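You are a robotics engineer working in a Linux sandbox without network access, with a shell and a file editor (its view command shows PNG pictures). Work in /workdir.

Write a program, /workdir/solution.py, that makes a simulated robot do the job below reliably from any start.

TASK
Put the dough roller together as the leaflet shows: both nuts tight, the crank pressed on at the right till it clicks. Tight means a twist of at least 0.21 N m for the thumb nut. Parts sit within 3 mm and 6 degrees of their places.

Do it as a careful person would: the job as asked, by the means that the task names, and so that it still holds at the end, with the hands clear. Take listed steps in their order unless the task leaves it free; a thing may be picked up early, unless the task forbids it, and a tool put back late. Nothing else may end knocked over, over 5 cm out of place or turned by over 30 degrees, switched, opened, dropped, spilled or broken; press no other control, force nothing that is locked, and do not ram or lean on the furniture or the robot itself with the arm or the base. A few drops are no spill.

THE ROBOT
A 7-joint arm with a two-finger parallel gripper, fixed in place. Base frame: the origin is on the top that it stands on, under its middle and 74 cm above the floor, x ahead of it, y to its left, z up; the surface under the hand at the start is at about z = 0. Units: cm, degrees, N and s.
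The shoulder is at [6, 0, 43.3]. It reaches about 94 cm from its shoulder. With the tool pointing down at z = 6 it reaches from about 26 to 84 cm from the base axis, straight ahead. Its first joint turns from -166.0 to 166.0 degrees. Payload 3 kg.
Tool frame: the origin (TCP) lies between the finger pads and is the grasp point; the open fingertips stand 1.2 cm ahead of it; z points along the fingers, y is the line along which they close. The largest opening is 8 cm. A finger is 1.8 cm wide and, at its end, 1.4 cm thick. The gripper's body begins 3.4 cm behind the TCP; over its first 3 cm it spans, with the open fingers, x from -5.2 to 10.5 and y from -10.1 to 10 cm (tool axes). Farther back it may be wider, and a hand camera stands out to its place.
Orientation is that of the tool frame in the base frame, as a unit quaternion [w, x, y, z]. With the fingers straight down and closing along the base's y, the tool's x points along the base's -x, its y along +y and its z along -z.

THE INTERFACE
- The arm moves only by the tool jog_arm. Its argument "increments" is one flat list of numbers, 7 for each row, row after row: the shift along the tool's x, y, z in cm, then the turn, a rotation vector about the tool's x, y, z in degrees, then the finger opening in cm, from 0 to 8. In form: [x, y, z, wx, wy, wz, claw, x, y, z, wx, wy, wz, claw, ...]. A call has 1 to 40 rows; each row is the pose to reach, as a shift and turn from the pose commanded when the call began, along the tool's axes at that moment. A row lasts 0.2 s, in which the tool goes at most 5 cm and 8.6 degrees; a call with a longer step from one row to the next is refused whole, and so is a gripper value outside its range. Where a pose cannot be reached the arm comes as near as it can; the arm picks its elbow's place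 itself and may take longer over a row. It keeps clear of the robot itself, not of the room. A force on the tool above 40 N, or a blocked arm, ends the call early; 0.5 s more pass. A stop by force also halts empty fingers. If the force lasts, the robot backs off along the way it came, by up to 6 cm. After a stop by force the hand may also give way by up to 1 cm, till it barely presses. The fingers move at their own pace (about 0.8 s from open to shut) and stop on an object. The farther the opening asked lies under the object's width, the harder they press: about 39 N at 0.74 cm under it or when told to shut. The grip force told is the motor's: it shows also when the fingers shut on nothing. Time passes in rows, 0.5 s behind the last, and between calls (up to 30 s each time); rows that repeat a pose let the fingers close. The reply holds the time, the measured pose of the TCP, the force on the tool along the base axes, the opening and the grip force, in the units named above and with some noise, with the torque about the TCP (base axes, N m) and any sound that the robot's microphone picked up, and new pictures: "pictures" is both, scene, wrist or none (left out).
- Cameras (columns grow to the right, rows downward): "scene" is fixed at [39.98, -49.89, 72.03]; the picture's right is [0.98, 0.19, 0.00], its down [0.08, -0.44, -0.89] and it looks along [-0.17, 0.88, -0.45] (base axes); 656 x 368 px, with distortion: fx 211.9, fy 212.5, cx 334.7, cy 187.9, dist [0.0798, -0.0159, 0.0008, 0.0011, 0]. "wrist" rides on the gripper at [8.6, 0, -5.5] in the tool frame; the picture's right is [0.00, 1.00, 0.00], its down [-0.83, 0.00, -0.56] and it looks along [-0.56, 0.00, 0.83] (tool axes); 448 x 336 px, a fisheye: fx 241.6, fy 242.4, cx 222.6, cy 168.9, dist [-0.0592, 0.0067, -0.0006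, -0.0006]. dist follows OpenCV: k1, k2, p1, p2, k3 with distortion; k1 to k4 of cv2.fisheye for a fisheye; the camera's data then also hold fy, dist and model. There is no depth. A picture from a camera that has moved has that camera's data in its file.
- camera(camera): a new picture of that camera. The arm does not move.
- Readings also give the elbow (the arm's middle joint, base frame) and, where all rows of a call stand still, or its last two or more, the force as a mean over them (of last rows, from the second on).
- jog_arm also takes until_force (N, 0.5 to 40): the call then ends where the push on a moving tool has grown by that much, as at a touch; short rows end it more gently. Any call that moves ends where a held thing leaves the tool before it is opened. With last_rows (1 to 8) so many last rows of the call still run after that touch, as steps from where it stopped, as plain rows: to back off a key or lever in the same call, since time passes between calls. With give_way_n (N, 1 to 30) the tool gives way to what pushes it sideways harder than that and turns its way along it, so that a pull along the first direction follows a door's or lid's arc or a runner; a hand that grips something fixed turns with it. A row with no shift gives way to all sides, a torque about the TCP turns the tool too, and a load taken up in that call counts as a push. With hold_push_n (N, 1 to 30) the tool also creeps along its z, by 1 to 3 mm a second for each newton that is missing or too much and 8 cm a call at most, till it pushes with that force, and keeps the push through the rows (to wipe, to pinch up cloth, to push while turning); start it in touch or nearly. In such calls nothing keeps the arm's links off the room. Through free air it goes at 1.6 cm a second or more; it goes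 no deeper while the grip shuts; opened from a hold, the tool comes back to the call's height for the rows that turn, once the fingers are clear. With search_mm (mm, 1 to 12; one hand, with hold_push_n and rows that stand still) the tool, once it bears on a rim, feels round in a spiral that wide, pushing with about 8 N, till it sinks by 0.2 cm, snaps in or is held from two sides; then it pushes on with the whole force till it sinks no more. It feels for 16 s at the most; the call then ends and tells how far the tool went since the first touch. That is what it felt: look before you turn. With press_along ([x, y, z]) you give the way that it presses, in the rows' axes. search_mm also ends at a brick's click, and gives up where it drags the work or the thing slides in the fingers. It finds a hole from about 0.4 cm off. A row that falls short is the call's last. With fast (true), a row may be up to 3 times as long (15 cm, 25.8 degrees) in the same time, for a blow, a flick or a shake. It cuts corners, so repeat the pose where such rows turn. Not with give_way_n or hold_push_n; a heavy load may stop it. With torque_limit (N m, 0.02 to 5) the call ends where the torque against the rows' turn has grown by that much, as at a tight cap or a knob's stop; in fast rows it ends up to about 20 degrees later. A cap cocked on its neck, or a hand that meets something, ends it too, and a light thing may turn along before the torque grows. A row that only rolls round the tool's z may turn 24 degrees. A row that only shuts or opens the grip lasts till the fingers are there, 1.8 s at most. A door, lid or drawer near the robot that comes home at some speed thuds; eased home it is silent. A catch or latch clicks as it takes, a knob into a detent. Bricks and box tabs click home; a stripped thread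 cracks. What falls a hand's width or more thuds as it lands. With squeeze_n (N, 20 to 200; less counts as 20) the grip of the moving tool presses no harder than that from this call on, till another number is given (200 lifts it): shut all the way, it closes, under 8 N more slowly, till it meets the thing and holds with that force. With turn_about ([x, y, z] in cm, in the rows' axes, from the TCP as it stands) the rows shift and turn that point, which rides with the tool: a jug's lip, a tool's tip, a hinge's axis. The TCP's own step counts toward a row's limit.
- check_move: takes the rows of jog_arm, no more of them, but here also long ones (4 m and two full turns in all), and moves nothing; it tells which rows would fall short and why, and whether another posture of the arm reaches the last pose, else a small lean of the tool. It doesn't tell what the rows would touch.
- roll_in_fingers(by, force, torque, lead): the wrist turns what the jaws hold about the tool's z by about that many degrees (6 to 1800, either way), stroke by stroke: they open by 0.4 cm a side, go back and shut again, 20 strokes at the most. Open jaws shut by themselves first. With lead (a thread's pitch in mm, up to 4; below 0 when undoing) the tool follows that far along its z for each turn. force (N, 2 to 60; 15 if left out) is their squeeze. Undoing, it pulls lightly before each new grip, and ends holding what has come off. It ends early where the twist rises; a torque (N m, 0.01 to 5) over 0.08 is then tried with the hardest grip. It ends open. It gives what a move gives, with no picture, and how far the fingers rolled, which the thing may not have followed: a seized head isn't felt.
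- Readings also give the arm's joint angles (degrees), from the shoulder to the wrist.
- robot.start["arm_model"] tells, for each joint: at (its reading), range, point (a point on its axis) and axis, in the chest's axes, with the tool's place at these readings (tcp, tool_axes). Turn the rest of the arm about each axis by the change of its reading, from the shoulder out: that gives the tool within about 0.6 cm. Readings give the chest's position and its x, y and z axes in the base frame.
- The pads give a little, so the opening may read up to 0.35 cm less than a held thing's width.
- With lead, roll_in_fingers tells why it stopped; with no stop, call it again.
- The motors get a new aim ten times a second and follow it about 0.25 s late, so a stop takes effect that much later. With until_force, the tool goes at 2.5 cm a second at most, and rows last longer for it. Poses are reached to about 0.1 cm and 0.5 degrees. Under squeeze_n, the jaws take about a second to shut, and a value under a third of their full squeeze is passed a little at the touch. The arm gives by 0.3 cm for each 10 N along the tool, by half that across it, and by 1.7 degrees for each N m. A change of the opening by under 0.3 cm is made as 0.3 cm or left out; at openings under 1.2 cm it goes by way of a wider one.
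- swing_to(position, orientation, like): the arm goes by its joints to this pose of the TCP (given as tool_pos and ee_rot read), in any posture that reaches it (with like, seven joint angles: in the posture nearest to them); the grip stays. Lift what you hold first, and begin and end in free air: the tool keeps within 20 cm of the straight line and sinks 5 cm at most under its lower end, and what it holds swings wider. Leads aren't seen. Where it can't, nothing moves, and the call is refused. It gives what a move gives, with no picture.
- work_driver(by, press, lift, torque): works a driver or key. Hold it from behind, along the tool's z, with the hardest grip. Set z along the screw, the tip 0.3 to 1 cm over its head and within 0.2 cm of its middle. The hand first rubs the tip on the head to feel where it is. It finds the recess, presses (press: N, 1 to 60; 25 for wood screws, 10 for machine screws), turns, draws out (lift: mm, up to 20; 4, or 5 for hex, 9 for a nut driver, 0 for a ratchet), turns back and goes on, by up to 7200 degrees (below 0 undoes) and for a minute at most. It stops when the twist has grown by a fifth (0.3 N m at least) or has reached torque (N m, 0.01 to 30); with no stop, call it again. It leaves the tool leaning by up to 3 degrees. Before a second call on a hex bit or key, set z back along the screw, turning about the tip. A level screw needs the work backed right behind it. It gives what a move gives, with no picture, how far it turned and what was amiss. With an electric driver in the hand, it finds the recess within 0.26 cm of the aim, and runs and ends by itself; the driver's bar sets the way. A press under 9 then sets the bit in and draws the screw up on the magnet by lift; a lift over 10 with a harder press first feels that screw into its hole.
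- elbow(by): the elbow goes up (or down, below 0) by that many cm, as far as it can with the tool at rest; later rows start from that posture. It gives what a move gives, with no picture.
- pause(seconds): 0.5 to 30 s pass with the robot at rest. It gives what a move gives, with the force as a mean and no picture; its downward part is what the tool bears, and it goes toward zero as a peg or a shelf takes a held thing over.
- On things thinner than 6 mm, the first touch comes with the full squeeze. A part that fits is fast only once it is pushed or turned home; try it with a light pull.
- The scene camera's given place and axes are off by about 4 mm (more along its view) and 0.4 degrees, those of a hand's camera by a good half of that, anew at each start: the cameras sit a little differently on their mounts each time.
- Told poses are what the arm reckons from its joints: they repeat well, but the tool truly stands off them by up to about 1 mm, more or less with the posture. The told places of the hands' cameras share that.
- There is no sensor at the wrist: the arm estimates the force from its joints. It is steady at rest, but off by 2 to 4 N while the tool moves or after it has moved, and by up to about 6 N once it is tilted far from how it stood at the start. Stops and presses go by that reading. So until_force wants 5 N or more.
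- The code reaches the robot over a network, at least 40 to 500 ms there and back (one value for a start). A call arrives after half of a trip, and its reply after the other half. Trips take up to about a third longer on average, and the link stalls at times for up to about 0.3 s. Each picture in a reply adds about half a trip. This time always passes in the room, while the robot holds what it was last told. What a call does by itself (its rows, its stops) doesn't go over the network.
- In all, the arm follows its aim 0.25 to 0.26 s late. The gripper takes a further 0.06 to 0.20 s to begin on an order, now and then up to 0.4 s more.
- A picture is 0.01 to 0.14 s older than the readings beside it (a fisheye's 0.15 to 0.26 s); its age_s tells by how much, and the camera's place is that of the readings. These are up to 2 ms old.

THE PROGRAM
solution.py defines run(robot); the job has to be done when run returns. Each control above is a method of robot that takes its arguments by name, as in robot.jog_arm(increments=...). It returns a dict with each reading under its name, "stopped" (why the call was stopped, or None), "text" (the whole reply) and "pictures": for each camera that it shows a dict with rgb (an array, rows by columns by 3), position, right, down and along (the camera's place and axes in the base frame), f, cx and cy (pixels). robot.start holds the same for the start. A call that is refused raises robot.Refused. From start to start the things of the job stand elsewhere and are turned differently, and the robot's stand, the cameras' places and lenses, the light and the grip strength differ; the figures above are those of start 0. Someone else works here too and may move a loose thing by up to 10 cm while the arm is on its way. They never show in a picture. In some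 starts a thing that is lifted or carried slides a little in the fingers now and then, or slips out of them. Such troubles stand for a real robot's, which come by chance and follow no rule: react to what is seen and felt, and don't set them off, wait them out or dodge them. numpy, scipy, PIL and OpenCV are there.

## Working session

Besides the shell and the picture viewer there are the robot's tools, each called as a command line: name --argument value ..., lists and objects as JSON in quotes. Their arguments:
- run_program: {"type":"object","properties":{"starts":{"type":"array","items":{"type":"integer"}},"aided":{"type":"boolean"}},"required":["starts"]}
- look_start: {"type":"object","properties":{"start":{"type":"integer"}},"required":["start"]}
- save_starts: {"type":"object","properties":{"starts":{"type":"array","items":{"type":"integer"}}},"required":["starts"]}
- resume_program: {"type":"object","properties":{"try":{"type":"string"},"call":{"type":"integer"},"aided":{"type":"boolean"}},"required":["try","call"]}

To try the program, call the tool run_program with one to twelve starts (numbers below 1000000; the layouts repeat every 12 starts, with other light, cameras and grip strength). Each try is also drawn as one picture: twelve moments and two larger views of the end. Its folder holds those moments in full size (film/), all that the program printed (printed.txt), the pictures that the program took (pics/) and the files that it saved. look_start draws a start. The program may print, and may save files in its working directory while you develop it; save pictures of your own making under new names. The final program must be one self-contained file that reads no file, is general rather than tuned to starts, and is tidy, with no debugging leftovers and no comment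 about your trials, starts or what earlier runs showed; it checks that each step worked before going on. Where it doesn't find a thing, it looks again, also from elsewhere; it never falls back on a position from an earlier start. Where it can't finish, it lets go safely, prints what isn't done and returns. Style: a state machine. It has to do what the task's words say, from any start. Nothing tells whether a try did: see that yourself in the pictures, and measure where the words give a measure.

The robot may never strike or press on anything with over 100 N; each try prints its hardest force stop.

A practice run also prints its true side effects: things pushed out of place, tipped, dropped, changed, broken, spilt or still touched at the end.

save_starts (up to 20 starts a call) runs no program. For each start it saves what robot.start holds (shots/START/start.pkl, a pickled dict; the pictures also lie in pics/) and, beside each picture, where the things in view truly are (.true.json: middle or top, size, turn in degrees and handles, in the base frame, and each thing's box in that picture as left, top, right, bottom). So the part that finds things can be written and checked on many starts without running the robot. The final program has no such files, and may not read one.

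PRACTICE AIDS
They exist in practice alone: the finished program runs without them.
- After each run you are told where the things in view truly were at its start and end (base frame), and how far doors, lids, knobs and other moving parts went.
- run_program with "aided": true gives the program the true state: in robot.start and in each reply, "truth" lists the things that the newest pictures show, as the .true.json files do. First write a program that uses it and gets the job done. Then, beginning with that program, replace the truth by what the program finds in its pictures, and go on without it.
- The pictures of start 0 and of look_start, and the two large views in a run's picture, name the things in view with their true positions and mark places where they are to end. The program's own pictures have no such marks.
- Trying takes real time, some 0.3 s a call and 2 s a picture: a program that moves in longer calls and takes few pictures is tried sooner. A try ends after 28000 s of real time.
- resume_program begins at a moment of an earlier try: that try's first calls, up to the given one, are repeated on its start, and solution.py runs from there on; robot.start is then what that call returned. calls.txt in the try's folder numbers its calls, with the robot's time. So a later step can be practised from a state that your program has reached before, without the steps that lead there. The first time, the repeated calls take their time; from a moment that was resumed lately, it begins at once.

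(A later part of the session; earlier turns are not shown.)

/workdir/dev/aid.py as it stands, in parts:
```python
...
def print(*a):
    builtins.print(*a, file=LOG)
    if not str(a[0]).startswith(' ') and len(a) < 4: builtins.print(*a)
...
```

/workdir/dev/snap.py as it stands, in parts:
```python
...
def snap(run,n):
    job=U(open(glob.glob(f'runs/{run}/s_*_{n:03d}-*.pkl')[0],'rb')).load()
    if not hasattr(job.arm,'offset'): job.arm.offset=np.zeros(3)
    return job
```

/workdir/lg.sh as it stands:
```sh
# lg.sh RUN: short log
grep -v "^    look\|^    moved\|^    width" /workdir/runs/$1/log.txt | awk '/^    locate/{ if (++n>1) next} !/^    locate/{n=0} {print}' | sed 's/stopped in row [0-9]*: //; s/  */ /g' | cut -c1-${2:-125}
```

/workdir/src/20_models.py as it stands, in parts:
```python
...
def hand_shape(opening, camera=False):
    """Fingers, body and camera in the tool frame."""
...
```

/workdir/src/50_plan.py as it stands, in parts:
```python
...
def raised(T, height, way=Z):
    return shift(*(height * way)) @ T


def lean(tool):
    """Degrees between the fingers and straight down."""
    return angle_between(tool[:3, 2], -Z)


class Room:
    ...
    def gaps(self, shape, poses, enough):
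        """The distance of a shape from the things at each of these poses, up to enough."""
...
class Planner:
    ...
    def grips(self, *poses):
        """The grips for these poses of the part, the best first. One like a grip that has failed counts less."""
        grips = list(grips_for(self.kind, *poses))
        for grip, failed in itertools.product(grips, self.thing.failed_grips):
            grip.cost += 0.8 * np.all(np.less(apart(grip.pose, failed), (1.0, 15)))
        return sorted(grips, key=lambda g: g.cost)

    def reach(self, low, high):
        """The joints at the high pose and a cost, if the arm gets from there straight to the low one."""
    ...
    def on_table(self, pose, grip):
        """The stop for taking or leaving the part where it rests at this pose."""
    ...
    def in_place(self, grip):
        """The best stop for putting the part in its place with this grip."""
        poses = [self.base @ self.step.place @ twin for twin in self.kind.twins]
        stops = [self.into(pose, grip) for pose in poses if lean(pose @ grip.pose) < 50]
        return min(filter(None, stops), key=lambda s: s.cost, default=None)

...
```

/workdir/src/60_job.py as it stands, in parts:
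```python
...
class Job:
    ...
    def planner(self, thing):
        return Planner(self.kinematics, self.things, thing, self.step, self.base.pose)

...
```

```bash
cd /workdir && cat src/30_fit.py src/35_find.py
```

```text
# ---------------------------------------------------------------- fitting shapes to pictures

EDGE_TRUST = 0.3  # the points along one edge share most of their error


def ramp(values, zero, one):
    return np.clip((values - zero) / (one - zero), 0, 1)


def sample(image, pixels):
    """Bilinear samples of an image at an array of pixel places."""
    flat = np.clip(pixels.reshape(-1, 2), -1e4, 1e4).astype(np.float32)
    padded = np.zeros((-(-max(len(flat), 1) // 512) * 512, 2), np.float32)
    padded[:len(flat)] = flat
    values = cv2.remap(image, padded.reshape(-1, 512, 2), None, cv2.INTER_LINEAR,
                       borderMode=cv2.BORDER_REPLICATE)
    return values.reshape(len(padded), -1)[:len(flat)].reshape(pixels.shape[:-1] + image.shape[2:])


class View:
    """One picture of the wrist camera, with the hand that is in it."""

    def __init__(self, picture, opening, mount):
        self.rgb = np.ascontiguousarray(picture["rgb"])
        self.smooth = cv2.GaussianBlur(self.rgb.astype(np.float32), (0, 0), 0.6)
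        self.focus, self.axis = np.array([picture["f"], picture["fy"]]), np.array([picture["cx"], picture["cy"]])
        self.distortion = np.r_[1, picture["dist"]]
        self.told = frame(picture["right"], picture["down"], picture["along"], picture["position"])
        self.tool = self.told @ inverse(CAMERA)
        self.hand = [(hand_shape(opening), self.tool)]
        self.remount(mount)

    def remount(self, mount):
        """Corrects the told place of the camera by the error of its mount."""
        self.pose = self.told @ mount
        self.eye = self.pose[:3, 3]

    def bent(self, angle):
        return angle * np.polyval(self.distortion[::-1], angle * angle)

    def project(self, points):
        local = (points - self.eye) @ self.pose[:3, :3]
        aside = np.hypot(local[..., :1], local[..., 1:2]) + 1e-9
        angle = np.minimum(np.arctan2(aside, local[..., 2:]), 1.5)
        return self.axis + self.focus * local[..., :2] * self.bent(angle) / aside

    def rays(self, pixels):
        aside, angles = (pixels - self.axis) / self.focus, steps(0, 1.5, 0.01)
        angle = np.interp(np.linalg.norm(aside, axis=1), self.bent(angles), angles)[:, None]
        return np.c_[unit(aside) * np.sin(angle), np.cos(angle)] @ self.pose[:3, :3].T

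    def shows(self, pixels, border=3):
        height, width = self.rgb.shape[:2]
        u, v = pixels[..., 0], pixels[..., 1]
        return ((u > border) & (u < width - 1 - border) & (v > border) & (v < height - 1 - border)
                & (np.hypot(u - self.axis[0], v - self.axis[1]) < 0.9 * self.focus[0]))

    def sees(self, points, bodies=()):
        """Which points lie in the picture, hidden neither by the hand nor by the bodies."""
        seen = self.shows(self.project(points))
        index = np.flatnonzero(seen)
        rays = points[index] - self.eye
        depth, rays = np.linalg.norm(rays, axis=1), unit(rays)
        first = np.minimum(cast(bodies, self.eye, rays, -0.02)[0], cast(self.hand, self.eye, rays, 0.25)[0])
        seen[index] = first > depth - 0.05
        return seen


class Edges:
    """The edges of a posed shape that a view shows, and the contrast found across each.

    Offsets across an edge are in pixels, but close to the lens in units of FINEST cm."""

    PITCH, FINEST = 0.5, 0.04

    def __init__(self, view, shape, T, others, reach):
        bodies = [(shape, T)] + list(others)
        points, tangents = shape.outline(apply(inverse(T), view.eye))
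        points, tangents = apply(T, points), tangents @ T[:3, :3].T
        slant = np.linalg.norm(np.cross(tangents, unit(points - view.eye)), axis=1)
        keep = view.sees(points, bodies) & (slant > 0.25)
        self.view, self.points, tangents = view, points[keep], tangents[keep]
        self.pixels = view.project(self.points)
        slopes = np.stack([view.project(self.points + 0.01 * a) - self.pixels for a in (X, Y, Z)], -1) / 0.01
        along = np.einsum("nij,nj->ni", slopes, tangents)
        self.length = np.minimum(np.linalg.norm(along, axis=1) * shape.pitch / 3, 1.5)
        along = unit(along)
        scale = np.maximum(self.FINEST * view.focus[0] / np.linalg.norm(self.points - view.eye, axis=1), 1)
        self.normals = np.stack([-along[:, 1], along[:, 0]], 1) * scale[:, None]
        self.slopes = np.einsum("ni,nij->nj", self.normals, slopes) / scale[:, None] ** 2
        aside = self.slopes / (self.slopes ** 2).sum(1, keepdims=True)
        before, after = (cast(bodies, view.eye, unit(self.points + s * aside - view.eye))[1] for s in (-1, 1))
        self.before, self.after, self.contrast = before, after, before != after
        self.weight = self.length * np.where(self.contrast, 1.0, 0.4)
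        self.offsets = np.arange(-reach, reach + 1e-6, self.PITCH)
        self.strength = self._profiles(along, before, after)
        behind, ahead = (sample(view.smooth, self.pixels + s * self.normals).sum(1) for s in (-1.5, 1.5))
        self.bloom = 0.45 * (behind - ahead) / (behind + ahead + 1) / scale  # light bleeds into the darker side

    def _profiles(self, along, before, after):
        across = np.r_[self.offsets[0] - self.PITCH, self.offsets, self.offsets[-1] + self.PITCH]
        places = self.pixels[:, None] + across[:, None] * self.normals[:, None]
        colours = sum(sample(self.view.smooth, places + s * along[:, None]) for s in (-1.3, 0, 1.3)) / 3
        level = colours.mean(1, keepdims=True) + 30
        change = ((colours[:, 2:] - colours[:, :-2]) / level) @ OPPONENT.T
        expected = TONE[after] - TONE[before]
        expected[SHINY[before] | SHINY[after], 0] *= 0.0
        expected[(before == DARK) != (after == DARK), 0] = np.where(after == DARK, -1, 1)[
            (before == DARK) != (after == DARK)]
        sure = np.linalg.norm(expected, axis=1, keepdims=True) > 0.15
        agreement = np.einsum("nmc,nc->nm", unit(change), unit(expected))
        gate = np.where(sure, np.clip(0.6 + 1.5 * agreement, 0.1, 1.0), 1.0)
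        return np.linalg.norm(change, axis=2) * gate * self.view.shows(places[:, 1:-1], 1)

    def peaks(self, count=3):
        """Offsets in pixels and firmness (0 to 1) of the strongest edges across each point."""
        a, b, c = self.strength[:, :-2], self.strength[:, 1:-1], self.strength[:, 2:]
        height = np.where((b > a) & (b >= c), b, 0)
        offset = self.offsets[1:-1] + self.PITCH * np.clip(0.5 * (a - c) / (a - 2 * b + c - 1e-9), -1, 1)
        best = np.argsort(-height, 1)[:, :count]
        height = np.take_along_axis(height, best, 1)
        return np.take_along_axis(offset, best, 1) - self.bloom[:, None], firmness(height)

    def motion(self, T):
        """Pixels that each point moves across its edge for a small step of the frame T."""
        slopes = self.slopes @ T[:3, :3]
        return np.c_[slopes, np.radians(np.cross(apply(inverse(T), self.points), slopes))]


def firmness(strength):
    return strength ** 2 / (strength ** 2 + 0.06 ** 2)


def pull(offsets, firm, moved, width):
    """For each edge point: the offset that its nearby peaks agree on, and their weight."""
    share = firm * np.exp(-0.5 * ((offsets - moved[:, None]) / width) ** 2)
    total = share.sum(1) + 1e-9
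    return (share * offsets).sum(1) / total, total / (total + 0.3) * firm.max(1, initial=0)


def edges_of(group, views, others, move, reach):
    """The edges of a group of (shape, pose) bodies, moved together, in each view."""
    group = [(shape, move @ T) for shape, T in group]
    return [Edges(view, shape, T, group[:i] + group[i + 1:] + others, reach)
            for view in views for i, (shape, T) in enumerate(group)]


def search(group, views, others, pivot, spans):
    """The best move of a group on a grid of steps in the frame pivot. spans: step's index -> (range, pitch)."""
    index = list(spans)
    trials = grid(*[steps(-span, span, pitch) for span, pitch in spans.values()])
    score = np.zeros(len(trials))
    radius = max(shape.radius for shape, _ in group)
    travel = np.linalg.norm([s if i < 3 else np.radians(s) * radius for i, (s, _) in spans.items()])
    for view in views:
        reach = min(np.ceil(travel * view.focus[0] / np.linalg.norm(pivot[:3, 3] - view.eye)) + 3, 45)
        for edges in edges_of(group, [view], others, np.eye(4), reach):
            if len(edges.points):
                firm = cv2.GaussianBlur(np.sqrt(edges.strength * firmness(edges.strength)), (9, 1), 1.6)
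                firm = np.minimum(firm, 0.5) * edges.weight[:, None]
                moved = edges.motion(pivot)[:, index] @ trials.T
                column = np.clip(np.rint((moved + reach) / Edges.PITCH), 0, firm.shape[1] - 1)
                score += np.take_along_axis(firm, column.astype(int), 1).sum(0)
    step = np.zeros(6)
    step[index] = trials[score.argmax()]
    return step


class Fit:
    """A group's step in the frame of its pivot and the same as a move in the room.

    seen is how much of its outline the views should show, and support the share of that which they do.
    merit is that share with the faint creases counted in; it is less where little is seen.
    evidence is how much more of the edges is found than missed."""

    def __init__(self, step, pivot, found, outline, weight):
        self.step, self.seen = step, outline.sum()
        self.support, self.merit = outline @ found / (self.seen + 1e-6), weight @ found / (weight.sum() + 5)
        self.evidence, self.move = weight @ (found - 0.5), pivot @ from_step(step) @ inverse(pivot)


def refine(group, views, others, pivot, freedom, first=np.zeros(6), widths=(2.0, 1.2, 0.8)):
    """Draws a group onto the edges in the views, from a first step on; freedom is the steps' prior spread."""
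    stiffness = np.diag(1 / np.maximum(freedom, 1e-4) ** 2)
    total = np.array(first, float)
    for width in widths:
        here = pivot @ from_step(total)
        edges = edges_of(group, views, others, here @ inverse(pivot), 2 * width + 2)
        motion = np.vstack([e.motion(here) for e in edges])
        weight = np.concatenate([e.weight for e in edges])
        offsets, firm = (np.vstack(a) for a in zip(*[e.peaks() for e in edges]))
        step = np.zeros(6)
        for _ in range(8):
            target, trust = pull(offsets, firm, motion @ step, width)
            weighted = motion.T * (weight * trust * EDGE_TRUST)
            step = np.linalg.solve(weighted @ motion + stiffness, weighted @ target - stiffness @ (total - first))
        total += step
    found = (firm * (np.abs(offsets - (motion @ step)[:, None]) < 1.0)).max(1, initial=0)
    return Fit(total, pivot, found, np.concatenate([e.length * e.contrast for e in edges]), weight)


def settle(group, views, others, pivot, freedom, spans):
    """Fits a group from where it is thought to be, unless a search finds a place that fits clearly better."""
    near = refine(group, views, others, pivot, freedom)
    first = search(group, views, others, pivot, spans)
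    if all(abs(first[i] - near.step[i]) < pitch for i, (_, pitch) in spans.items()):
        return near
    far = refine(group, views, others, pivot, freedom, first)
    return far if far.support - near.support > 0.06 + 2 / (min(near.seen, far.seen) + 1) else near


def in_fingers(shape, pose, view, others):
    """The fit and pose of a pinched part. It mostly sits as it did, may slide down, and seldom swivels."""
    def best_of(guesses, play):
        fits = [(refine([(shape, T)], [view], others, view.tool, [play, 0.1, play, 0.6, 0.7, 0.5]), T, doubt)
                for T, doubt in guesses]
        fit, T, doubt = max(fits, key=lambda entry: entry[0].merit - entry[2])
        return fit.merit - doubt, fit, fit.move @ T

    level = np.cross(view.tool[:3, 1], Z)
    slides = [(0, down) for down in (-0.6, *steps(0.4, 2.4, 0.4))] + list(grid((-0.5, 0.5), (0.6, 1.2)))
    best = max(best_of([(pose, 0.0)], 0.1),
               best_of([(shift(*(aside * level - down * Z)) @ pose, 0.08 + 0.1 * (aside != 0 or down < 0))
                        for aside, down in slides], 0.25), key=lambda entry: entry[0])
    if best[0] < 0.4:
        swivelled = best_of([(view.tool @ turn(Y, angle) @ inverse(view.tool) @ pose, abs(angle) / 300)
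                             for angle in steps(-45, 45, np.degrees(0.5 / shape.radius))], 0.25)
        if swivelled[0] > max(0.55, best[0] + 0.25):
            best = swivelled
    return best[1:]


def calibrate(views, bodies, mount):
    """Finds the error of the wrist camera's mount from views of resting bodies.

    Returns it with the bodies' poses. The arm's own error is allowed for in each view."""
    spreads = [[0.25] * 3 + [0.3] * 3] + [[1, 1, 0.005, 0.01, 0.01, 3]] * len(bodies)
    spreads += [[0.035] * 3 + [0.03] * 3] * len(views)
    stiffness = np.diag(1 / np.concatenate(spreads) ** 2)
    total = np.zeros((len(spreads), 6))
    total[0] = as_step(mount)
    for width in (3.0, 2.0, 1.2, 0.8, 0.8):
        posed = [(shape, T @ from_step(step)) for (shape, T), step in zip(bodies, total[1:])]
        rows = []
        for k, view in enumerate(views, 1 + len(bodies)):
            view.remount(from_step(total[0] + total[k]))
            for i, (shape, T) in enumerate(posed):
                edges = Edges(view, shape, T, posed[:i] + posed[i + 1:], 2 * width + 2)
                motion = np.zeros((len(edges.points),) + total.shape)
                motion[:, 0] = motion[:, k] = -edges.motion(view.pose)
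                motion[:, 1 + i] = edges.motion(T)
                rows.append((motion.reshape(len(motion), total.size), edges.weight * EDGE_TRUST, *edges.peaks()))
        motion, weight, offsets, firm = (np.concatenate(a) for a in zip(*rows))
        step = np.zeros(total.size)
        for _ in range(8):
            target, trust = pull(offsets, firm, motion @ step, width)
            weighted = motion.T * (weight * trust)
            step = np.linalg.solve(weighted @ motion + stiffness, weighted @ target - stiffness @ total.ravel())
        total += step.reshape(total.shape)
    mount = from_step(total[0])
    for view in views:
        view.remount(mount)
    return mount, [T @ from_step(step) for (_, T), step in zip(bodies, total[1:])]


# ---------------------------------------------------------------- finding things by their colours

ALIKE = np.eye(len(PALETTE), dtype=bool) | (SHINY[:, None] & SHINY)


def tones(view):
    """Lightness, blueness and redness of each pixel."""
    return np.log(view.smooth + 12) @ OPPONENT.T


def table_hue(views):
    """Blueness and redness of the table, which is the large yellow part of these views."""
    hues = np.vstack([tones(view)[40:-80:3, 60:-60:3, 1:].reshape(-1, 2) for view in views])
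    hue = np.percentile(hues[:, 0], 15), 0
    for _ in range(4):
        hue = np.median(hues[np.abs(hues[:, 0] - hue[0]) < 0.1], 0)
    return hue


def tint(view, hue):
    """Gives a view its tints: how well each pixel fits each colour of the palette, from 0 to 1."""
    light, blue, red = np.moveaxis(tones(view) - np.float32([0, *hue]), -1, 0)
    wood = ramp(blue, 0.25, 0.12) * ramp(red, 0.2, 0.08) + 1e-3
    light = light - cv2.GaussianBlur(light * wood, (0, 0), 16) / cv2.GaussianBlur(wood, (0, 0), 16)
    is_blue, is_red = ramp(blue, 0.48, 0.66), ramp(red, 0.35, 0.55)
    dark = ramp(light, -0.4, -0.75) * ramp(red, 0.15, 0.05) * (1 - is_blue)
    grey = ramp(blue, 0.1, 0.26) * (1 - is_blue)
    view.tints = np.float32(np.dstack([wood * (1 - dark), is_blue, is_red, dark, grey * ramp(light, -0.55, -0.05),
                                       grey * (1 - 0.6 * dark), ramp(red, 0.04, 0.18) * (1 - is_red)]))
    return view


class Chart:
    """What some views show of a square of the table, level by level, besides the known bodies."""

    def __init__(self, views, known, centre, radius, pitch):
        self.pitch, self.views, self.levels = pitch, views, {}
        marks = np.arange(-radius, radius, pitch)
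        self.cells = (grid(marks, marks) + centre[:2]).reshape(len(marks), len(marks), 2)
        self.behind = []
        for view in views:
            height, width = view.rgb.shape[:2]
            rays = view.rays(grid(np.arange(1, height, 3), np.arange(1, width, 3))[:, ::-1])
            depth, colour = cast(known, view.eye, rays, 0.15)
            depth[np.isfinite(cast(view.hand, view.eye, rays, 0.25)[0])] = 0
            self.behind.append([a.reshape(-1, len(range(1, width, 3))) for a in (depth, colour)])

    def level(self, z, colour):
        """The share of the views that show this colour at each cell, this high over the table."""
        if (z, colour) not in self.levels:
            points = np.dstack([self.cells, np.full(self.cells.shape[:2], z)])
            total, count = 0.03, 0.1
            for view, (depth, known) in zip(self.views, self.behind):
                pixels = view.project(points)
                at = tuple(np.clip(pixels[..., 1 - i] // 3, 0, depth.shape[i] - 1).astype(int) for i in (0, 1))
                seen = view.shows(pixels) & (np.linalg.norm(points - view.eye, axis=-1) < depth[at] + 0.3)
                seen &= ~(ALIKE[colour, known[at]] & np.isfinite(depth[at]))
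                total, count = total + seen * sample(view.tints[..., colour].copy(), pixels), count + seen
            self.levels[z, colour] = np.float32(total / count)
        return self.levels[z, colour]

    def stencils(self, shape, rest):
        """For each level and colour: weights over the top of a resting shape, and negative ones round it."""
        size = int((np.linalg.norm(apply(rest, shape.centre)[:2]) + shape.radius) / self.pitch) + 5
        marks = np.arange(-size, size + 1) * self.pitch
        rays = unit(np.c_[grid(marks, marks), np.full(len(marks) ** 2, -1000.0)])
        depth, colour = (a.reshape(len(marks), -1) for a in cast([(shape, rest)], 1000 * Z, rays))
        top = 1000 + depth * rays[:, 2].reshape(depth.shape)
        away, nearest = ndimage.distance_transform_edt(np.isinf(depth), return_indices=True)
        inside, ring = away == 0, (away > 1.5) & (away < 3.5)
        weight = inside / inside.sum() - ring / ring.sum()
        top, colour = np.rint(top[tuple(nearest)] / (2 * self.pitch)) * 2 * self.pitch, colour[tuple(nearest)]
        for z, c in set(zip(top.ravel(), colour.ravel())):
            stencil = np.float32(weight * (top == z) * (colour == c))
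            if np.abs(stencil).sum() > 0.03:
                yield self.level(z, c), stencil

    def candidates(self, shape, rest, count):
        """The scores and poses at which a resting shape fits the colours best."""
        stencils = list(self.stencils(shape, rest))
        size = len(stencils[0][1])
        best, yaws = np.full(self.cells.shape[:2], -np.inf), np.zeros(self.cells.shape[:2])
        for yaw in steps(0, 360, np.degrees(1.6 * self.pitch / shape.radius))[:-1]:
            turned = cv2.getRotationMatrix2D((size // 2, size // 2), yaw, 1.0)
            score = sum(cv2.filter2D(level, -1, cv2.warpAffine(stencil, turned, (size, size)),
                                     borderType=cv2.BORDER_REPLICATE) for level, stencil in stencils)
            yaws[score > best] = yaw
            best = np.maximum(best, score)
        for _ in range(count):
            at = np.unravel_index(best.argmax(), best.shape)
            yield best[at], shift(*self.cells[at]) @ turn(Z, yaws[at]) @ rest
            best[np.linalg.norm(self.cells - self.cells[at], axis=-1) < max(2.0, shape.radius / 3)] = -np.inf


def outline_match(shape, T, views, others):
    """How well the colours on both sides of a posed shape's outline are those that it should part (0 to 1)."""
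    matches = []
    for edges in edges_of([(shape, T)], views, others, np.eye(4), 1):
        before, after = (sample(edges.view.tints, edges.pixels + side * edges.normals) for side in (-2, 2))
        rows = np.flatnonzero(~ALIKE[edges.before, edges.after])
        matches.append(((after - before)[rows, edges.after[rows]] + (before - after)[rows, edges.before[rows]]) / 2)
    matches = np.concatenate(matches)
    return matches.sum() / (len(matches) + 10)


def right_way_round(kind, T, views, others):
    """Of a pose and its half turn, the one at which the views show what tells the kind's ends apart."""
    poses = [T, T @ HALF_TURN]
    support = [refine([(kind.telltale, P)], views, others + [(kind.shape, P)], P, [0.05] * 6).support for P in poses]
    note("telltale", kind.name, np.array(support))
    return poses[int(np.argmax(support))]


def has_room(kind, T, things):
    """Whether a thing in this pose is clear of the things, and not under the leaflet, whose foot looks like a part."""
    cores = apply(T, [solid.centre for solid in kind.shape.solids])
    solid = [t for t in things if t.kind is not LEAFLET]
    roof = cast([t.body for t in things if t.kind is LEAFLET], cores[0] * (1, 1, 0), Z[None], 1.0)[0][0]
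    return (Room(solid).gap(kind.shape, [T], 0.1) > -0.35 and not (kind.pinches and 3 < roof < np.inf)
            and all(t.kind.shape.distance(apply(inverse(t.pose), cores)).min() > -0.1 for t in solid))


def find(kind, rests, count, views, known, centre, radius):
    """Up to count things of a kind that lie round a centre, besides the known things. The surest comes first."""
    shape, bodies = kind.shape, [t.body for t in known]
    pitch = 0.4 if shape.radius < 12 else 0.055 * shape.radius
    angle = np.degrees(1.6 * pitch / shape.radius)
    chart, ranked = Chart(views, bodies, centre, radius, pitch), []
    for score, T in (c for rest in rests for c in chart.candidates(shape, rest, count + 2) if c[0] > kind.doubt):
        scene = [(shape, T)], views, bodies, shift(*apply(T, shape.centre))
        first = search(*scene, {0: (1.5 * pitch, pitch / 4), 1: (1.5 * pitch, pitch / 4), 5: (angle, angle / 4)})
        fit = refine(*scene, [pitch, pitch, 0, 0, 0, angle / 2], first)
        match = outline_match(shape, fit.move @ T, views, bodies)
        rank = score + match + fit.support
        if match > 0.2 and (rank > 1.3 or not kind.pinches):
            ranked.append((rank, fit.move @ T))
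    found = []
    for rank, T in sorted(ranked, key=lambda entry: -entry[0]):
        if len(found) < count and has_room(kind, T, known + found):
            found.append(Thing(kind, right_way_round(kind, T, views, bodies) if kind.telltale else T))
            note("found", kind.name, "%.2f" % rank, found[-1].middle, "yaw %.0f" % heading(T[:, 0]), T[2, :3])
    return found


def tumbles(shape, chart, bodies, table, count):
    """The poses, turned in any way, in which a shape best fills what the chart shows and lies on something."""
    points, normals, colours = shape.skin(0.17 * shape.radius ** 0.8)
    shown, index = np.unique(colours, return_inverse=True)
    heights, origin = np.arange(-1.2, 15, chart.pitch), np.r_[chart.cells[0, 0], -1.2]
    volume = np.stack([np.dstack([chart.level(z, colour) for z in heights]) for colour in shown]) ** 2
    volume *= ramp(np.apply_along_axis(table.depth, 2, chart.cells), -5, -1)[..., None] * (heights > -0.3)
    voxels = grid(chart.cells[:, 0, 0], chart.cells[0, :, 1], heights)
    room = voxels[:, 2].copy()
    for other, T in bodies:
        near = np.linalg.norm(voxels - apply(T, other.centre), axis=1) < other.radius + 3
        room[near] = np.minimum(room[near], other.distance(apply(inverse(T), voxels[near])))
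    room = room.reshape(volume.shape[1:])
    probes = np.float32(np.vstack([points - 0.15 * normals, points + 0.7 * normals]) - shape.centre)

    def score(turns, middles):
        cells = (np.float32(turns.as_matrix() / chart.pitch) @ probes.T
                 + np.float32((middles - origin) / chart.pitch + 0.5)[..., None]).astype(np.int32)
        inner, outer = (tuple(np.clip(half[:, i], 0, room.shape[i] - 1) for i in range(3))
                        for half in np.split(cells, 2, axis=2))
        filled = np.where(room[outer] > 0.2, volume[(index, *outer)], 0.2)
        return ((volume[(index, *inner)] - 0.7 * filled).mean(1)
                - 0.15 * np.maximum(np.abs(room[inner].min(1) - 0.1) - 0.2, 0) - 0.015 * np.abs(middles[:, 2]))

    rng = np.random.default_rng(0)
    likely = (ndimage.gaussian_filter(volume.max(0), 1.5) ** 3.0 * (room > 0) * (room < 0.7 * shape.radius)).ravel()
    likely = likely.astype(float) + 1e-9
    cells = np.unravel_index(rng.choice(len(likely), 6000, p=likely / likely.sum()), volume.shape[1:])
    turns, middles = Rotation.random(6000, rng), origin + chart.pitch * np.transpose(cells)
    scores = score(turns, middles)
    for spread in np.geomspace(1.0, 0.08, 45):
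        keep = np.argsort(-scores)[:int(150 + 900 * spread)]
        turns, middles, scores = turns[keep], middles[keep], scores[keep]
        for _ in range(2):
            trial = (Rotation.from_rotvec(rng.normal(0, spread / shape.radius, middles.shape)) * turns,
                     middles + rng.normal(0, 0.6 * spread, middles.shape))
            new = score(*trial)
            better = new > scores
            if better.any():
                turns[better], middles[better], scores[better] = trial[0][better], trial[1][better], new[better]
    poses = []
    for k in np.argsort(-scores):
        T = frame(*turns[k].as_matrix().T, middles[k]) @ shift(*-shape.centre)
        if len(poses) < count and all(shape.distance(apply(inverse(P) @ T, points)).max() > 0.8 for P in poses):
            poses.append(T)
    return poses


def find_tumbled(kind, views, known, table, centre, guess=None):
    """The pose of a part near a centre that may lie on or against something; guess, unless one fits clearly better."""
    shape, bodies, room = kind.shape, [t.body for t in known], Room(known)

    def fitted(T, play):
        fit = refine([(shape, T)], views, bodies, shift(*apply(T, shape.centre)), [play] * 3 + [20 * play] * 3,
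                     widths=(3.0, 2.0, 1.2, 0.8) if play > 0.1 else (1.2, 0.8))
        T = fit.move @ T
        match, height = outline_match(shape, T, views, bodies), apply(T, kind.skin)[:, 2].min()
        lies = -0.4 < height and min(room.gap(shape, [T], 1), height) < 0.4 and has_room(kind, T, known)
        note("tumbled", "match %.2f sup %.2f merit %.2f ev %.1f" % (match, fit.support, fit.merit, fit.evidence), lies, apply(T, shape.centre), T[2, :3])
        return (match + fit.support + fit.merit) * (lies and match > 0.2), fit.evidence, T

    poses = tumbles(shape, Chart(views, bodies, centre, 18, 0.4), bodies, table, 6)
    rank, _, pose = max((fitted(T, 0.4) for T in poses), key=lambda entry: entry[0])
    if rank < (1.15 if guess is None else max(1.06 * fitted(guess, 0.0)[0], 1.0)):
        if guess is None:
            return None
        pose = guess
    flips = [pose @ shift(*shape.centre) @ T @ shift(*-shape.centre)
             for T in (np.eye(4), UPSIDE_DOWN, HALF_TURN, UPSIDE_DOWN @ HALF_TURN)]
    fits = [fitted(T, 0.02) for T in flips]
    return kind.levelled(flips[max(range(4), key=lambda k: fits[k][1] if fits[k][0] or not k else -np.inf)])
```

```bash
cd /workdir && cat > tmp/p3.py <<'E'
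exec(open('dev/snap.py').read())
job=snap(sys.argv[1],int(sys.argv[2])); job.step=next(s for s in job.steps if not s.done); print(job.step.name)
t=min((t for t in job.things if t.kind is job.step.kind and not t.seated),key=lambda t:np.linalg.norm(t.middle-job.base.middle))
P=job.planner(t); print(t.pose, job.base.pose)
import collections; C=collections.Counter()
for g in P.grips(t.pose):
    ip=P.in_place(g); ot=P.on_table(t.pose,g)
    C[bool(ip),bool(ot)]+=1
print(C)
for x in job.things: print(x.kind.name,x.middle,x.seated)
for tw in t.kind.twins:
  pose=job.base.pose@job.step.place@tw
  for g in P.grips(pose)[:12]:
    tool=pose@g.pose; hand=hand_shape(g.width+.6,True)
    hs=np.r_[0,.3,.6,1.2,2,3,4]
    print(g.pose[:3,3], 'lean %.0f'%lean(tool), P.room.gaps(hand,[raised(tool,h) for h in hs],1.0), P.reach(tool,raised(tool,3.6))[1])
E
python tmp/p3.py 039_start38 117
```

```text
tie bar
[[ -0.65  -0.76   0.    60.83]
 [  0.76  -0.65  -0.   -40.21]
 [  0.    -0.     1.     0.  ]
 [  0.     0.     0.     1.  ]] [[  0.42   0.91  -0.    41.18]
 [ -0.91   0.42  -0.   -34.52]
 [ -0.     0.     1.    -0.  ]
 [  0.     0.     0.     1.  ]]
Counter({(True, False): 162, (False, False): 36})
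stand [ 4.8   4.15 21.1 ] False
base [ 41.18 -34.52   7.07] False
leaflet [ 66.31 -25.04  12.86] False
bearing block [ 44.58 -41.87   6.95] True
bearing block [ 37.78 -27.17   3.25] True
bearing block [ 37.78 -27.17   6.95] True
bearing block [ 44.58 -41.87   3.25] True
thumb nut [ 63.53 -53.63   0.8 ] False
thumb nut [ 62.57 -61.06   0.8 ] False
top block [ 44.58 -41.87   9.6 ] True
top block [ 37.78 -27.17   9.6 ] True
dough shelf [ 45.44 -32.55   4.44] True
dough shelf [ 36.91 -36.49   4.44] True
plain roller [ 41.18 -34.52   4.4 ] True
tie bar [ 60.83 -40.21   0.4 ] False
crank [ 46.09 -66.42   1.09] False
roller rest [28.03 -8.93  0.8 ] False
drive roller [ 41.6  -35.43   8.1 ] True
[0.  0.  0.5] lean 0 [-0.15  0.15  0.45  1.    1.    1.    1.  ] 0.0
[0.  0.  0.5] lean 0 [-0.15  0.15  0.45  1.    1.    1.    1.  ] 0.0
[0.  0.  0.5] lean 12 [-0.25  0.04  0.33  0.9   1.    1.    1.  ] 0.0
[0.  0.  0.5] lean 12 [-0.25  0.04  0.33  0.9   1.    1.    1.  ] 0.0
[0.  0.  0.5] lean 22 [-0.22 -0.03  0.2   0.8   1.    1.    1.  ] 0.0
[0.  0.  0.5] lean 22 [-0.22 -0.03  0.2   0.8   1.    1.    1.  ] 0.0
[-2.   0.   0.5] lean 0 [-0.15  0.15  0.45  1.    1.    1.    1.  ] 0.0
[-2.   0.   0.5] lean 0 [-0.15  0.15  0.45  1.    1.    1.    1.  ] 0.0
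[2.  0.  0.5] lean 0 [-0.15  0.15  0.45  1.    1.    1.    1.  ] 0.0
[2.  0.  0.5] lean 0 [-0.15  0.15  0.45  1.    1.    1.    1.  ] 0.0
[0.  0.  0.5] lean 32 [-0.31 -0.05  0.2   0.77  1.    1.    1.  ] 1.7603189308648668
[0.  0.  0.5] lean 32 [-0.31 -0.05  0.2   0.77  1.    1.    1.  ] 0.0
[0.  0.  0.5] lean 0 [-0.15  0.15  0.45  1.    1.    1.    1.  ] 0.0
[0.  0.  0.5] lean 0 [-0.15  0.15  0.45  1.    1.    1.    1.  ] 0.0
[0.  0.  0.5] lean 12 [-0.25  0.04  0.33  0.9   1.    1.    1.  ] 0.0
[0.  0.  0.5] lean 12 [-0.25  0.04  0.33  0.9   1.    1.    1.  ] 0.0
[0.  0.  0.5] lean 22 [-0.22 -0.03  0.2   0.8   1.    1.    1.  ] 0.0
[0.  0.  0.5] lean 22 [-0.22 -0.03  0.2   0.8   1.    1.    1.  ] 0.0
[-2.   0.   0.5] lean 0 [-0.15  0.15  0.45  1.    1.    1.    1.  ] 0.0
[-2.   0.   0.5] lean 0 [-0.15  0.15  0.45  1.    1.    1.    1.  ] 0.0
[2.  0.  0.5] lean 0 [-0.15  0.15  0.45  1.    1.    1.    1.  ] 0.0
[2.  0.  0.5] lean 0 [-0.15  0.15  0.45  1.    1.    1.    1.  ] 0.0
[0.  0.  0.5] lean 32 [-0.31 -0.05  0.2   0.77  1.    1.    1.  ] 1.7603189308648588
[0.  0.  0.5] lean 32 [-0.31 -0.05  0.2   0.77  1.    1.    1.  ] 0.0
```

```bash
cd /workdir && grep -c DRAG runs/03[29]_*/log.txt | grep -v ":0"; sh lg.sh 039_start39 150 | awk '/^tie bar/{f=1} f' | head -70
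```

```text
runs/039_start38/log.txt:9
runs/039_start44/log.txt:1
tie bar fin r87 w 2.2 [ 0. -0. 1.7] lean 22 cam+1 short 0.0 cost 1.0 0.0 0.1
 locate tie bar sup 0.92 seen 176 [-0.1 0.03 0. 0. 0. 0.11] match 0.81
 held tie bar sup 0.87 seen 123 [ 0.06 0.04 0.09 0.09 -0.12 -0.15] match 0.84
 held tie bar sup 0.82 seen 86 [-0.01 -0.01 0.04 -0.02 -0.3 0.05] match 0.70
 base sup 0.63 seen 139 [ 0.04 -0.07 0.05 -0. -0.03 -0.02] 
 insert False [ 0.02 0.01 -0.15] [-1.6 1.2 2.1]
 wiggled [ 0.03 -0.02 -0.17] [-3.4 3.6 10.9] None
 verify tie bar sup 0.89 seen 115 [ 0.06 0.01 -0.1 -0.03 -0.75 -0.14] match 0.85
right thumb nut fin r83 w 2.92 [-0. 0. 1.61] lean 12 cam+1 short 0.0 cost 0.5 0.0 0.0
 locate thumb nut sup 0.89 seen 53 [-0.05 -0. 0. 0. 0. -0. ] match 0.80
 held thumb nut sup 0.93 seen 40 [ 0.03 0.03 -0.06 0. -0.14 0. ] match 0.81
 held thumb nut sup 0.92 seen 40 [ 0.04 0. -0.03 -0.01 -0.09 -0. ] match 0.80
 base sup 0.64 seen 194 [ 0.01 0.02 -0.24 0.01 0.01 0.07] 
 insert True [-0.01 0.03 0.31] [-0.2 -0.8 -2.4]
 held thumb nut sup 0.89 seen 40 [ 0.01 0. -0.01 0. -0.03 0. ] match 0.75
 felt [-0.02 0.03 0.31] [ 0.8 -0.9 -2.3] it sank and bears again, or is held from two sides; the commanded pose is now the measured one
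 insert True [-0.02 0.03 0.31] [ 0.8 -0.9 -2.5]
 held thumb nut sup 0.89 seen 40 [ 0.02 -0. -0.01 -0.01 -0.02 -0. ] match 0.76
 felt [0. 0.2 0.33] [ 8. -13.1 1.1] None
 insert True [0. 0.2 0.33] [ 0.2 -0.8 -1.9]
 held thumb nut sup 0.87 seen 41 [-0.01 0.01 0.01 -0. 0.08 0. ] match 0.75
 felt [0.02 0.51 0.31] [-1.6 -0.7 8.5] None
 insert True [0.02 0.51 0.31] [ 0.4 -2.5 -2.3]
 held thumb nut sup 0.81 seen 40 [-0.03 -0.01 0.02 0.01 0.32 0. ] match 0.70
 verify thumb nut sup 0.62 seen 70 [-0.14 -0.41 0.17 0.93 -0. 0. ] match 0.57
 verify thumb nut sup 0.82 seen 205 [-0.06 -0.51 0.3 0.94 0.14 0. ] match 0.77
Trouble in 'verify': the right thumb nut is not in its place
 base sup 0.56 seen 977 [-0.18 0.25 0.14 0.04 -0.01 0.72] 
 locate leaflet sup 0.43 seen 345 [-0.25 -0.33 0. -0. 0. -0.85] match 0.66
 base sup 0.60 seen 2859 [-0. -0.02 0.08 0.14 0.04 0.63] 
 locate leaflet sup 0.43 seen 674 [ 0.22 0.05 0. -0. 0. 0.12] match 0.72
 tumbled match 0.57 sup 0.58 merit 0.50 ev 1.8 False [ 49.05 -35.05 12.92] [ 0.21 -0.6 0.77]
 tumbled match 0.60 sup 0.61 merit 0.53 ev 14.5 False [ 49.22 -34.99 12.85] [ 0.02 -0.46 0.89]
 tumbled match 0.67 sup 0.62 merit 0.56 ev 25.2 False [ 49.08 -34.79 12.92] [0.05 0.32 0.94]
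 tumbled match 0.58 sup 0.60 merit 0.51 ev 8.0 False [ 48.92 -34.9 12.95] [-0.44 -0.45 0.77]
 tumbled match 0.70 sup 0.69 merit 0.62 ev 51.6 False [ 49.11 -34.92 13.38] [-0.04 0.13 -0.99]
 tumbled match 0.62 sup 0.61 merit 0.52 ev 9.2 False [ 49.25 -34.84 12.94] [-0.39 0.53 0.76]
 base sup 0.64 seen 4400 [ 0. -0.02 0.09 0.13 0.05 0.09] 
 locate leaflet sup 0.46 seen 1125 [ 0.05 -0.06 0. -0. 0. -0.09] match 0.69
right thumb nut fin r87 w 2.92 [-0. 0. 1.74] lean 32 cam+1 short 0.0 cost 0.9 0.0 0.0
 locate thumb nut sup 0.91 seen 49 [-0.1 0.01 0. 0. 0. 0. ] match 0.73
 held thumb nut sup 0.80 seen 41 [ 0.03 0.03 -0.01 0.01 0.08 0. ] match 0.71
 held thumb nut sup 0.61 seen 41 [-0. -0. -0.02 0.02 -0.12 0.01] match 0.60
 base sup 0.74 seen 354 [-0. -0.1 0.03 0.01 -0. -0.1 ] 
 insert True [-0.03 -0.02 1.66] [ 0. 1.3 -1. ]
 held thumb nut sup 0.57 seen 40 [ 0.02 -0.01 -0.01 0.02 -0.07 0.01] match 0.59
 felt [-0.03 0.03 1.67] [-3.4 -0.3 7.9] None
 insert True [-0.04 0.07 1.66] [-1.7 -0.1 1. ]
 held thumb nut sup 0.57 seen 42 [ 0.04 0.01 -0.02 0.01 -0.01 0. ] match 0.59
 felt [0.14 0.16 1.68] [3.6 2. 5.6] None
 insert True [0.07 0.16 1.67] [1.7 0.9 1.1]
 held thumb nut sup 0.54 seen 42 [ 0.03 0. -0.02 -0. 0.01 -0. ] match 0.57
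 felt [0.1 0.23 1.7 ] [-2.6 3.3 7.4] None
 insert True [0.06 0.24 1.71] [-0.7 1.8 1.9]
 held thumb nut sup 0.52 seen 42 [-0. 0. -0. 0. -0.01 0. ] match 0.56
 felt [0.31 0.25 1.69] [-2.5 4. 7.2] None
Trouble in 'insert': the right thumb nut does not go in
 held thumb nut sup 0.54 seen 42 [ 0.02 -0.01 -0.01 0.02 0.02 0.01] match 0.59
 base sup 0.62 seen 931 [-0. 0.11 0.15 0.04 -0. 0.15] 
 locate leaflet sup 0.50 seen 333 [-0.1 0.24 0. 0. 0. 1.19] match 0.59
 base sup 0.63 seen 2360 [ 0. -0.05 0.08 0.11 0.01 0. ] 
 locate leaflet sup 0.50 seen 630 [ 0.05 -0.16 0. -0. 0. -1.04] match 0.70
 tumbled match 0.66 sup 0.68 merit 0.58 ev 35.2 False [ 49.13 -34.9 13.3 ] [ 0.14 0.09 -0.99]
 tumbled match 0.53 sup 0.57 merit 0.49 ev -1.6 False [ 48.96 -34.91 12.97] [0.5 0.34 0.79]
 tumbled match 0.55 sup 0.59 merit 0.50 ev 2.0 False [ 49.22 -34.98 12.93] [0.48 0.36 0.8 ]
 tumbled match 0.51 sup 0.56 merit 0.48 ev -4.8 False [ 49.06 -35.08 12.9 ] [ 0.32 -0.56 0.76]
 tumbled match 0.69 sup 0.73 merit 0.64 ev 60.2 False [ 49.11 -34.93 13.36] [-0.11 0.09 -0.99]
 base sup 0.66 seen 3891 [ 0.01 -0.01 0.09 0.12 0.04 -0.03] 
 locate leaflet sup 0.49 seen 1093 [ 0.04 -0.07 0. -0. 0. -0.06] match 0.70
 held thumb nut sup 0.53 seen 42 [-0.02 0.01 -0. 0.01 0.03 0.01] match 0.59
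```

```bash
cd /workdir && sh lg.sh 039_start41 150 | awk '/^right thumb nut/{f=1} f' | grep -v "^ tumbled" | head -70; grep -n "left the tool\|40 N" runs/039_start41/moves.txt | cut -c1-220
```

```text
right thumb nut fin r85 w 2.92 [-0. -0. 1.61] lean 12 cam+1 short 0.0 cost 0.5 0.0 0.0
 locate thumb nut sup 0.89 seen 52 [-0.09 0.05 0. 0. 0. -0. ] match 0.76
 held thumb nut sup 0.94 seen 39 [ 0. 0.04 -0.04 0.01 -0.03 0. ] match 0.82
 held thumb nut sup 0.94 seen 39 [ 0.01 -0. -0.01 0.02 0.02 0. ] match 0.79
 base sup 0.59 seen 218 [ 0.02 0.01 0.03 -0. 0.01 -0.22] 
 insert True [0.01 0.06 0.02] [-0.8 1.3 1.2]
 verify thumb nut sup 0.85 seen 68 [-0.03 -0.02 0.05 0.1 -0.06 0. ] match 0.77
 base sup 0.77 seen 169 [ 0. -0.05 0.03 0.01 0.01 0.11] 
 nut sup 0.91 seen 67 [-0.07 -0.06 0.08 0. -0.01 -0. ] 
 nut height 0.83 None 743.0
 rolled 1040.0 [ 0.05 -0.03 -0.34]
 base sup 0.71 seen 463 [ 0.1 0. 0.14 0.02 -0. -0.05] 
 nut sup 0.91 seen 73 [ 0.06 0.05 -0.41 0.03 0.03 -0. ] 
 nut height 0.42 None 813.6
 rolled 1040.0 [-0.07 0.02 -0.43]
 base sup 0.72 seen 469 [-0.02 0. 0.13 0.02 -0. 0.02] 
 nut sup 0.86 seen 92 [-0.02 -0.01 -0.37 0. 0. 0. ] 
 nut height 0.06 None 895.2
 rolled 114.0 [-0.02 -0.08 0.02]
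 base sup 0.73 seen 457 [-0.03 0.04 0.18 0.03 -0.01 0.08] 
 nut sup 0.84 seen 77 [-0.04 -0.02 -0.09 -0. -0.01 0. ] 
 nut height -0.03 the twist at the wrist rose to the torque asked for 926.9
 twists 0.02 [0.21 0.2 0.31 0.44 0.26 0.46]
left thumb nut fin r90 w 2.92 [-0. -0. 1.74] lean 32 cam-1 short 0.0 cost 0.9 1.7 0.0
 locate thumb nut sup 0.89 seen 61 [-0.07 0.05 0. -0. -0. -0. ] match 0.75
Trouble in 'grasp': the fingers did not shut on the thumb nut as they should
 base sup 0.74 seen 1078 [-0.12 -0.07 0.13 0.02 0. 0.02] 
 locate leaflet sup 0.49 seen 431 [ 0.03 -0.12 0. -0. 0. -0.09] match 0.61
 found thumb nut 2.71 [95.96 -3.18 0.8 ] yaw -17 [-0. -0. 1.]
 base sup 0.74 seen 1063 [-0. -0.01 0.13 0.02 -0. 0. ] 
 locate leaflet sup 0.49 seen 431 [-0. -0. 0. -0. 0. 0.] match 0.61
Trouble in 'choose': no thumb nut is in reach
 base sup 0.74 seen 1064 [-0. -0.01 0.12 0.02 -0.01 0.03] 
 locate leaflet sup 0.49 seen 430 [ 0.02 -0.01 0. -0. 0. -0.05] match 0.61
Trouble in 'choose': no thumb nut is in reach
 base sup 0.74 seen 1075 [0.02 0. 0.1 0.02 0. 0.02] 
 locate leaflet sup 0.48 seen 429 [ 0.01 0.06 0. -0. 0. 0.08] match 0.61
Trouble in 'choose': no thumb nut is in reach
 base sup 0.74 seen 1062 [-0.01 -0.02 0.13 0.02 -0. -0.04] 
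 locate leaflet sup 0.49 seen 430 [ 0.03 -0.05 0. -0. 0. -0.03] match 0.61
Trouble in 'choose': no thumb nut is in reach
 base sup 0.75 seen 1063 [-0. -0. 0.13 0.02 -0. -0.03] 
 locate leaflet sup 0.49 seen 431 [-0.04 -0.01 0. -0. 0. -0.01] match 0.61
Trouble in 'choose': no thumb nut is in reach
 base sup 0.75 seen 1065 [ 0.01 0. 0.11 0.02 -0. 0.04] 
 locate leaflet sup 0.50 seen 429 [ 0. 0.03 0. -0. 0. -0. ] match 0.61
Trouble in 'choose': no thumb nut is in reach
 base sup 0.75 seen 1068 [ 0.01 -0.01 0.11 0.02 -0. -0.05] 
 locate leaflet sup 0.50 seen 429 [-0.01 -0.02 0. -0. 0. -0.02] match 0.61
Trouble in 'choose': no thumb nut is in reach
 base sup 0.74 seen 1065 [-0.03 0. 0.13 0.02 -0. -0.01] 
 locate leaflet sup 0.50 seen 428 [ 0.01 0.01 0. -0. 0. 0.01] match 0.62
Trouble in 'choose': no thumb nut is in reach
Not done: left thumb nut, crank
64:64 t=155.6 jog_arm {'until_force': 14} [70.33 -3.85  5.22] F [1.3 0.9 0.3] T [-0.23  0.57 -0.13] w 0.0 25.5  stopped in row 6: the held thing left the tool; the commanded pose is now the measured one
```

```bash
cd /workdir && for s in 34 35 36 37 38 39 40 41 42 43 44 45; do echo == $s; grep -B1 "left the tool\|40 N" runs/039_start$s/moves.txt | sed 's/the commanded pose.*//; s/  */ /g; s/T \[[^]]*\]//' | cut -c1-200; done
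```

```text
== 34
== 35
165 t=361.1 jog_arm {'pictures': 'wrist'} [43.85 0.95 13.89] F [-0.7 -0.2 -0.4]  w 5.78 28.1 
166 t=377.2 jog_arm {'hold_push_n': 10, 'search_mm': 4, 'press_along': [0.002143099409997329, -0.0018469474840593226, 0.9999959979469467]} [43.83 1.12 9.57] F [0.8 0. 0. ]  w 5.78 28.2 stopped in row 
== 36
== 37
== 38
147 t=302.8 jog_arm {'pictures': 'wrist'} [ 44.66 -42.11 15.74] F [-0.3 -0.1 0.3]  w 5.78 31.2 
148 t=319.4 jog_arm {'hold_push_n': 10, 'search_mm': 4, 'press_along': [0.013342158782088073, -0.0013978071026198389, 0.9999100124182865]} [ 44.55 -41.88 9.47] F [ 0.1 -0.9 0.9]  w 5.78 30.5 stopped i
== 39
148 t=335.4 jog_arm {} [ 24.82 -47.71 6.1 ] F [-0.1 0.6 0.1]  w 0.53 43.3 
149 t=338.2 jog_arm {'until_force': 14} [ 28.33 -46.14 8.06] F [-0.1 0.7 -1.4]  w 0.0 33.5 stopped in row 12: the held thing left the tool; 
== 40
== 41
63 t=153.4 jog_arm {} [70.38 -3.89 2.76] F [1.3 0.3 1.8]  w 1.76 34.7 
64 t=155.6 jog_arm {'until_force': 14} [70.33 -3.85 5.22] F [1.3 0.9 0.3]  w 0.0 25.5 stopped in row 6: the held thing left the tool; 
== 42
== 43
== 44
43 t=90.2 jog_arm {'pictures': 'wrist'} [ 16.34 -26.76 5.15] F [ 0.5 1.7 -0.3]  w 5.78 43.0 
44 t=91.8 jog_arm {} [ 16.24 -26.67 9.16] F [0. 1.8 0. ]  w 3.23 0.0 stopped in row 3: the held thing left the tool; 
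--
84 t=175.0 jog_arm {} [ 16.16 -26.6 9.22] F [-0.5 1.2 0. ]  w 5.78 42.6 
85 t=177.1 swing_to {} [ 31.32 -39. 13.14] F [0.7 1.7 0.9]  w 0.76 0.0 the held thing left the tool; 
--
154 t=332.6 jog_arm {} [ 47.78 -54.62 5.28] F [ 1.4 0.4 -0.6]  w 1.75 42.8 
155 t=334.3 swing_to {} [ 45.16 -49.57 13.9 ] F [0.7 0.2 2.3]  w 0.0 29.2 the held thing left the tool; 
--
191 t=408.3 jog_arm {'pictures': 'wrist'} [ 29.84 -22.86 5.17] F [-0.7 0.3 -0.7]  w 1.75 42.9 
192 t=410.1 jog_arm {} [ 29.74 -22.9 12.14] F [-0.1 0.9 -1. ]  w 0.0 29.5 stopped in row 5: the held thing left the tool; 
== 45
50 t=115.4 jog_arm {'pictures': 'wrist'} [33.34 47.9 13.99] F [ 1.1 -0.3 4.8]  w 1.76 40.4 
51 t=121.4 jog_arm {'hold_push_n': 10, 'search_mm': 4, 'press_along': [-0.002598739611288526, -0.0036382354558039368, 0.9999900048476491]} [33.48 47.86 6.82] F [ 1.3 -0.4 3.3]  w 1.76 39.7 stopped in 
--
170 t=396.0 jog_arm {'pictures': 'wrist'} [26.52 33.01 13.93] F [0.9 1.9 2.3]  w 5.78 39.8 
171 t=401.6 jog_arm {'hold_push_n': 10, 'search_mm': 4, 'press_along': [-0.20533083511884354, -0.0012237784960922177, 0.9786918567739242]} [26.55 33.16 9.5 ] F [-0.3 -0.8 3.2]  w 5.78 39.9 stopped in 
```

```bash
cd /workdir && grep -n "^left thumb nut" -A6 runs/039_start41/log.txt | cut -c1-160; awk '{split($2,a,"="); if (a[2]>935 && a[2]<975) print}' runs/039_start41/moves.txt | sed 's/the commanded pose.*//; s/  */ /g; s/T \[[^]]*\]//' | cut -c1-200 | tail -14; ls runs/039_start41/s_9[4-9]*
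```

```text
315:left thumb nut fin r90 w 2.92 [-0.   -0.    1.74] lean 32 cam-1 short 0.0 cost 0.9 1.7 0.0
316-    look 78 t=964
317-    locate thumb nut sup 0.89 seen 61 [-0.07  0.05  0.   -0.   -0.   -0.  ] match 0.75
318-    width 0.0 2.92 27.2
319-Trouble in 'grasp': the fingers did not shut on the thumb nut as they should
320-    look 79 t=983
321-    look 80 t=987
343 t=935.7 jog_arm {} [58.93 9.47 12.95] F [-0.6 -0.3 1.3]  w 2.83 35.0 
344 t=936.7 jog_arm {} [58.93 9.47 12.95] F [-0.7 0.7 2. ]  w 2.83 34.7 
345 t=937.6 jog_arm {} [58.92 9.48 12.95] F [-1.2 0. 2.2]  w 2.83 34.7 
346 t=938.6 jog_arm {} [58.92 9.48 12.95] F [0.7 0.8 1.6]  w 2.83 35.4 
347 t=939.6 jog_arm {} [58.92 9.47 12.95] F [0.4 0.6 1.4]  w 2.85 35.0 
348 t=940.9 jog_arm {} [58.92 9.48 12.94] F [-0.9 0.7 1.8]  w 4.45 0.1 
349 t=942.7 jog_arm {} [58.93 9.48 17.01] F [ 0.4 -0.5 2.3]  w 4.45 0.0 
350 t=956.2 jog_arm {} [58.81 9.57 17.09] F [1.3 0.5 1.6]  w 4.45 0.0 
351 t=959.3 swing_to {} [90.16 0.7 16.01] F [ 0.1 0. -0.2]  w 4.45 0.1 
352 t=963.0 jog_arm {'until_force': 10} [90.14 0.77 8.84] F [-0.1 -0.3 2.1]  w 4.45 0.1 
353 t=964.0 jog_arm {'pictures': 'wrist'} [90.12 0.79 8.8 ] F [ 0. -0.6 1.7]  w 4.45 0.1 
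354 t=968.5 jog_arm {'until_force': 8} [90.01 0.84 1.81] F [1.5 1.3 0.9]  w 4.45 0.0 
355 t=970.1 jog_arm {} [90.02 0.8 1.82] F [1.4 1.1 1.1]  w 0.0 27.2 
356 t=971.8 jog_arm {} [90.02 0.8 1.81] F [1.5 1.1 1.2]  w 3.9 0.0 
runs/039_start41/s_942.7_122-finish_step.pkl
runs/039_start41/s_942.7_123-choose.pkl
runs/039_start41/s_942.7_124-approach.pkl
runs/039_start41/s_964.0_125-grasp.pkl
runs/039_start41/s_970.1_126-recover.pkl
runs/039_start41/s_975.6_127-search.pkl
runs/039_start41/s_994.3_128-choose.pkl
runs/039_start41/s_994.3_129-recover.pkl
```

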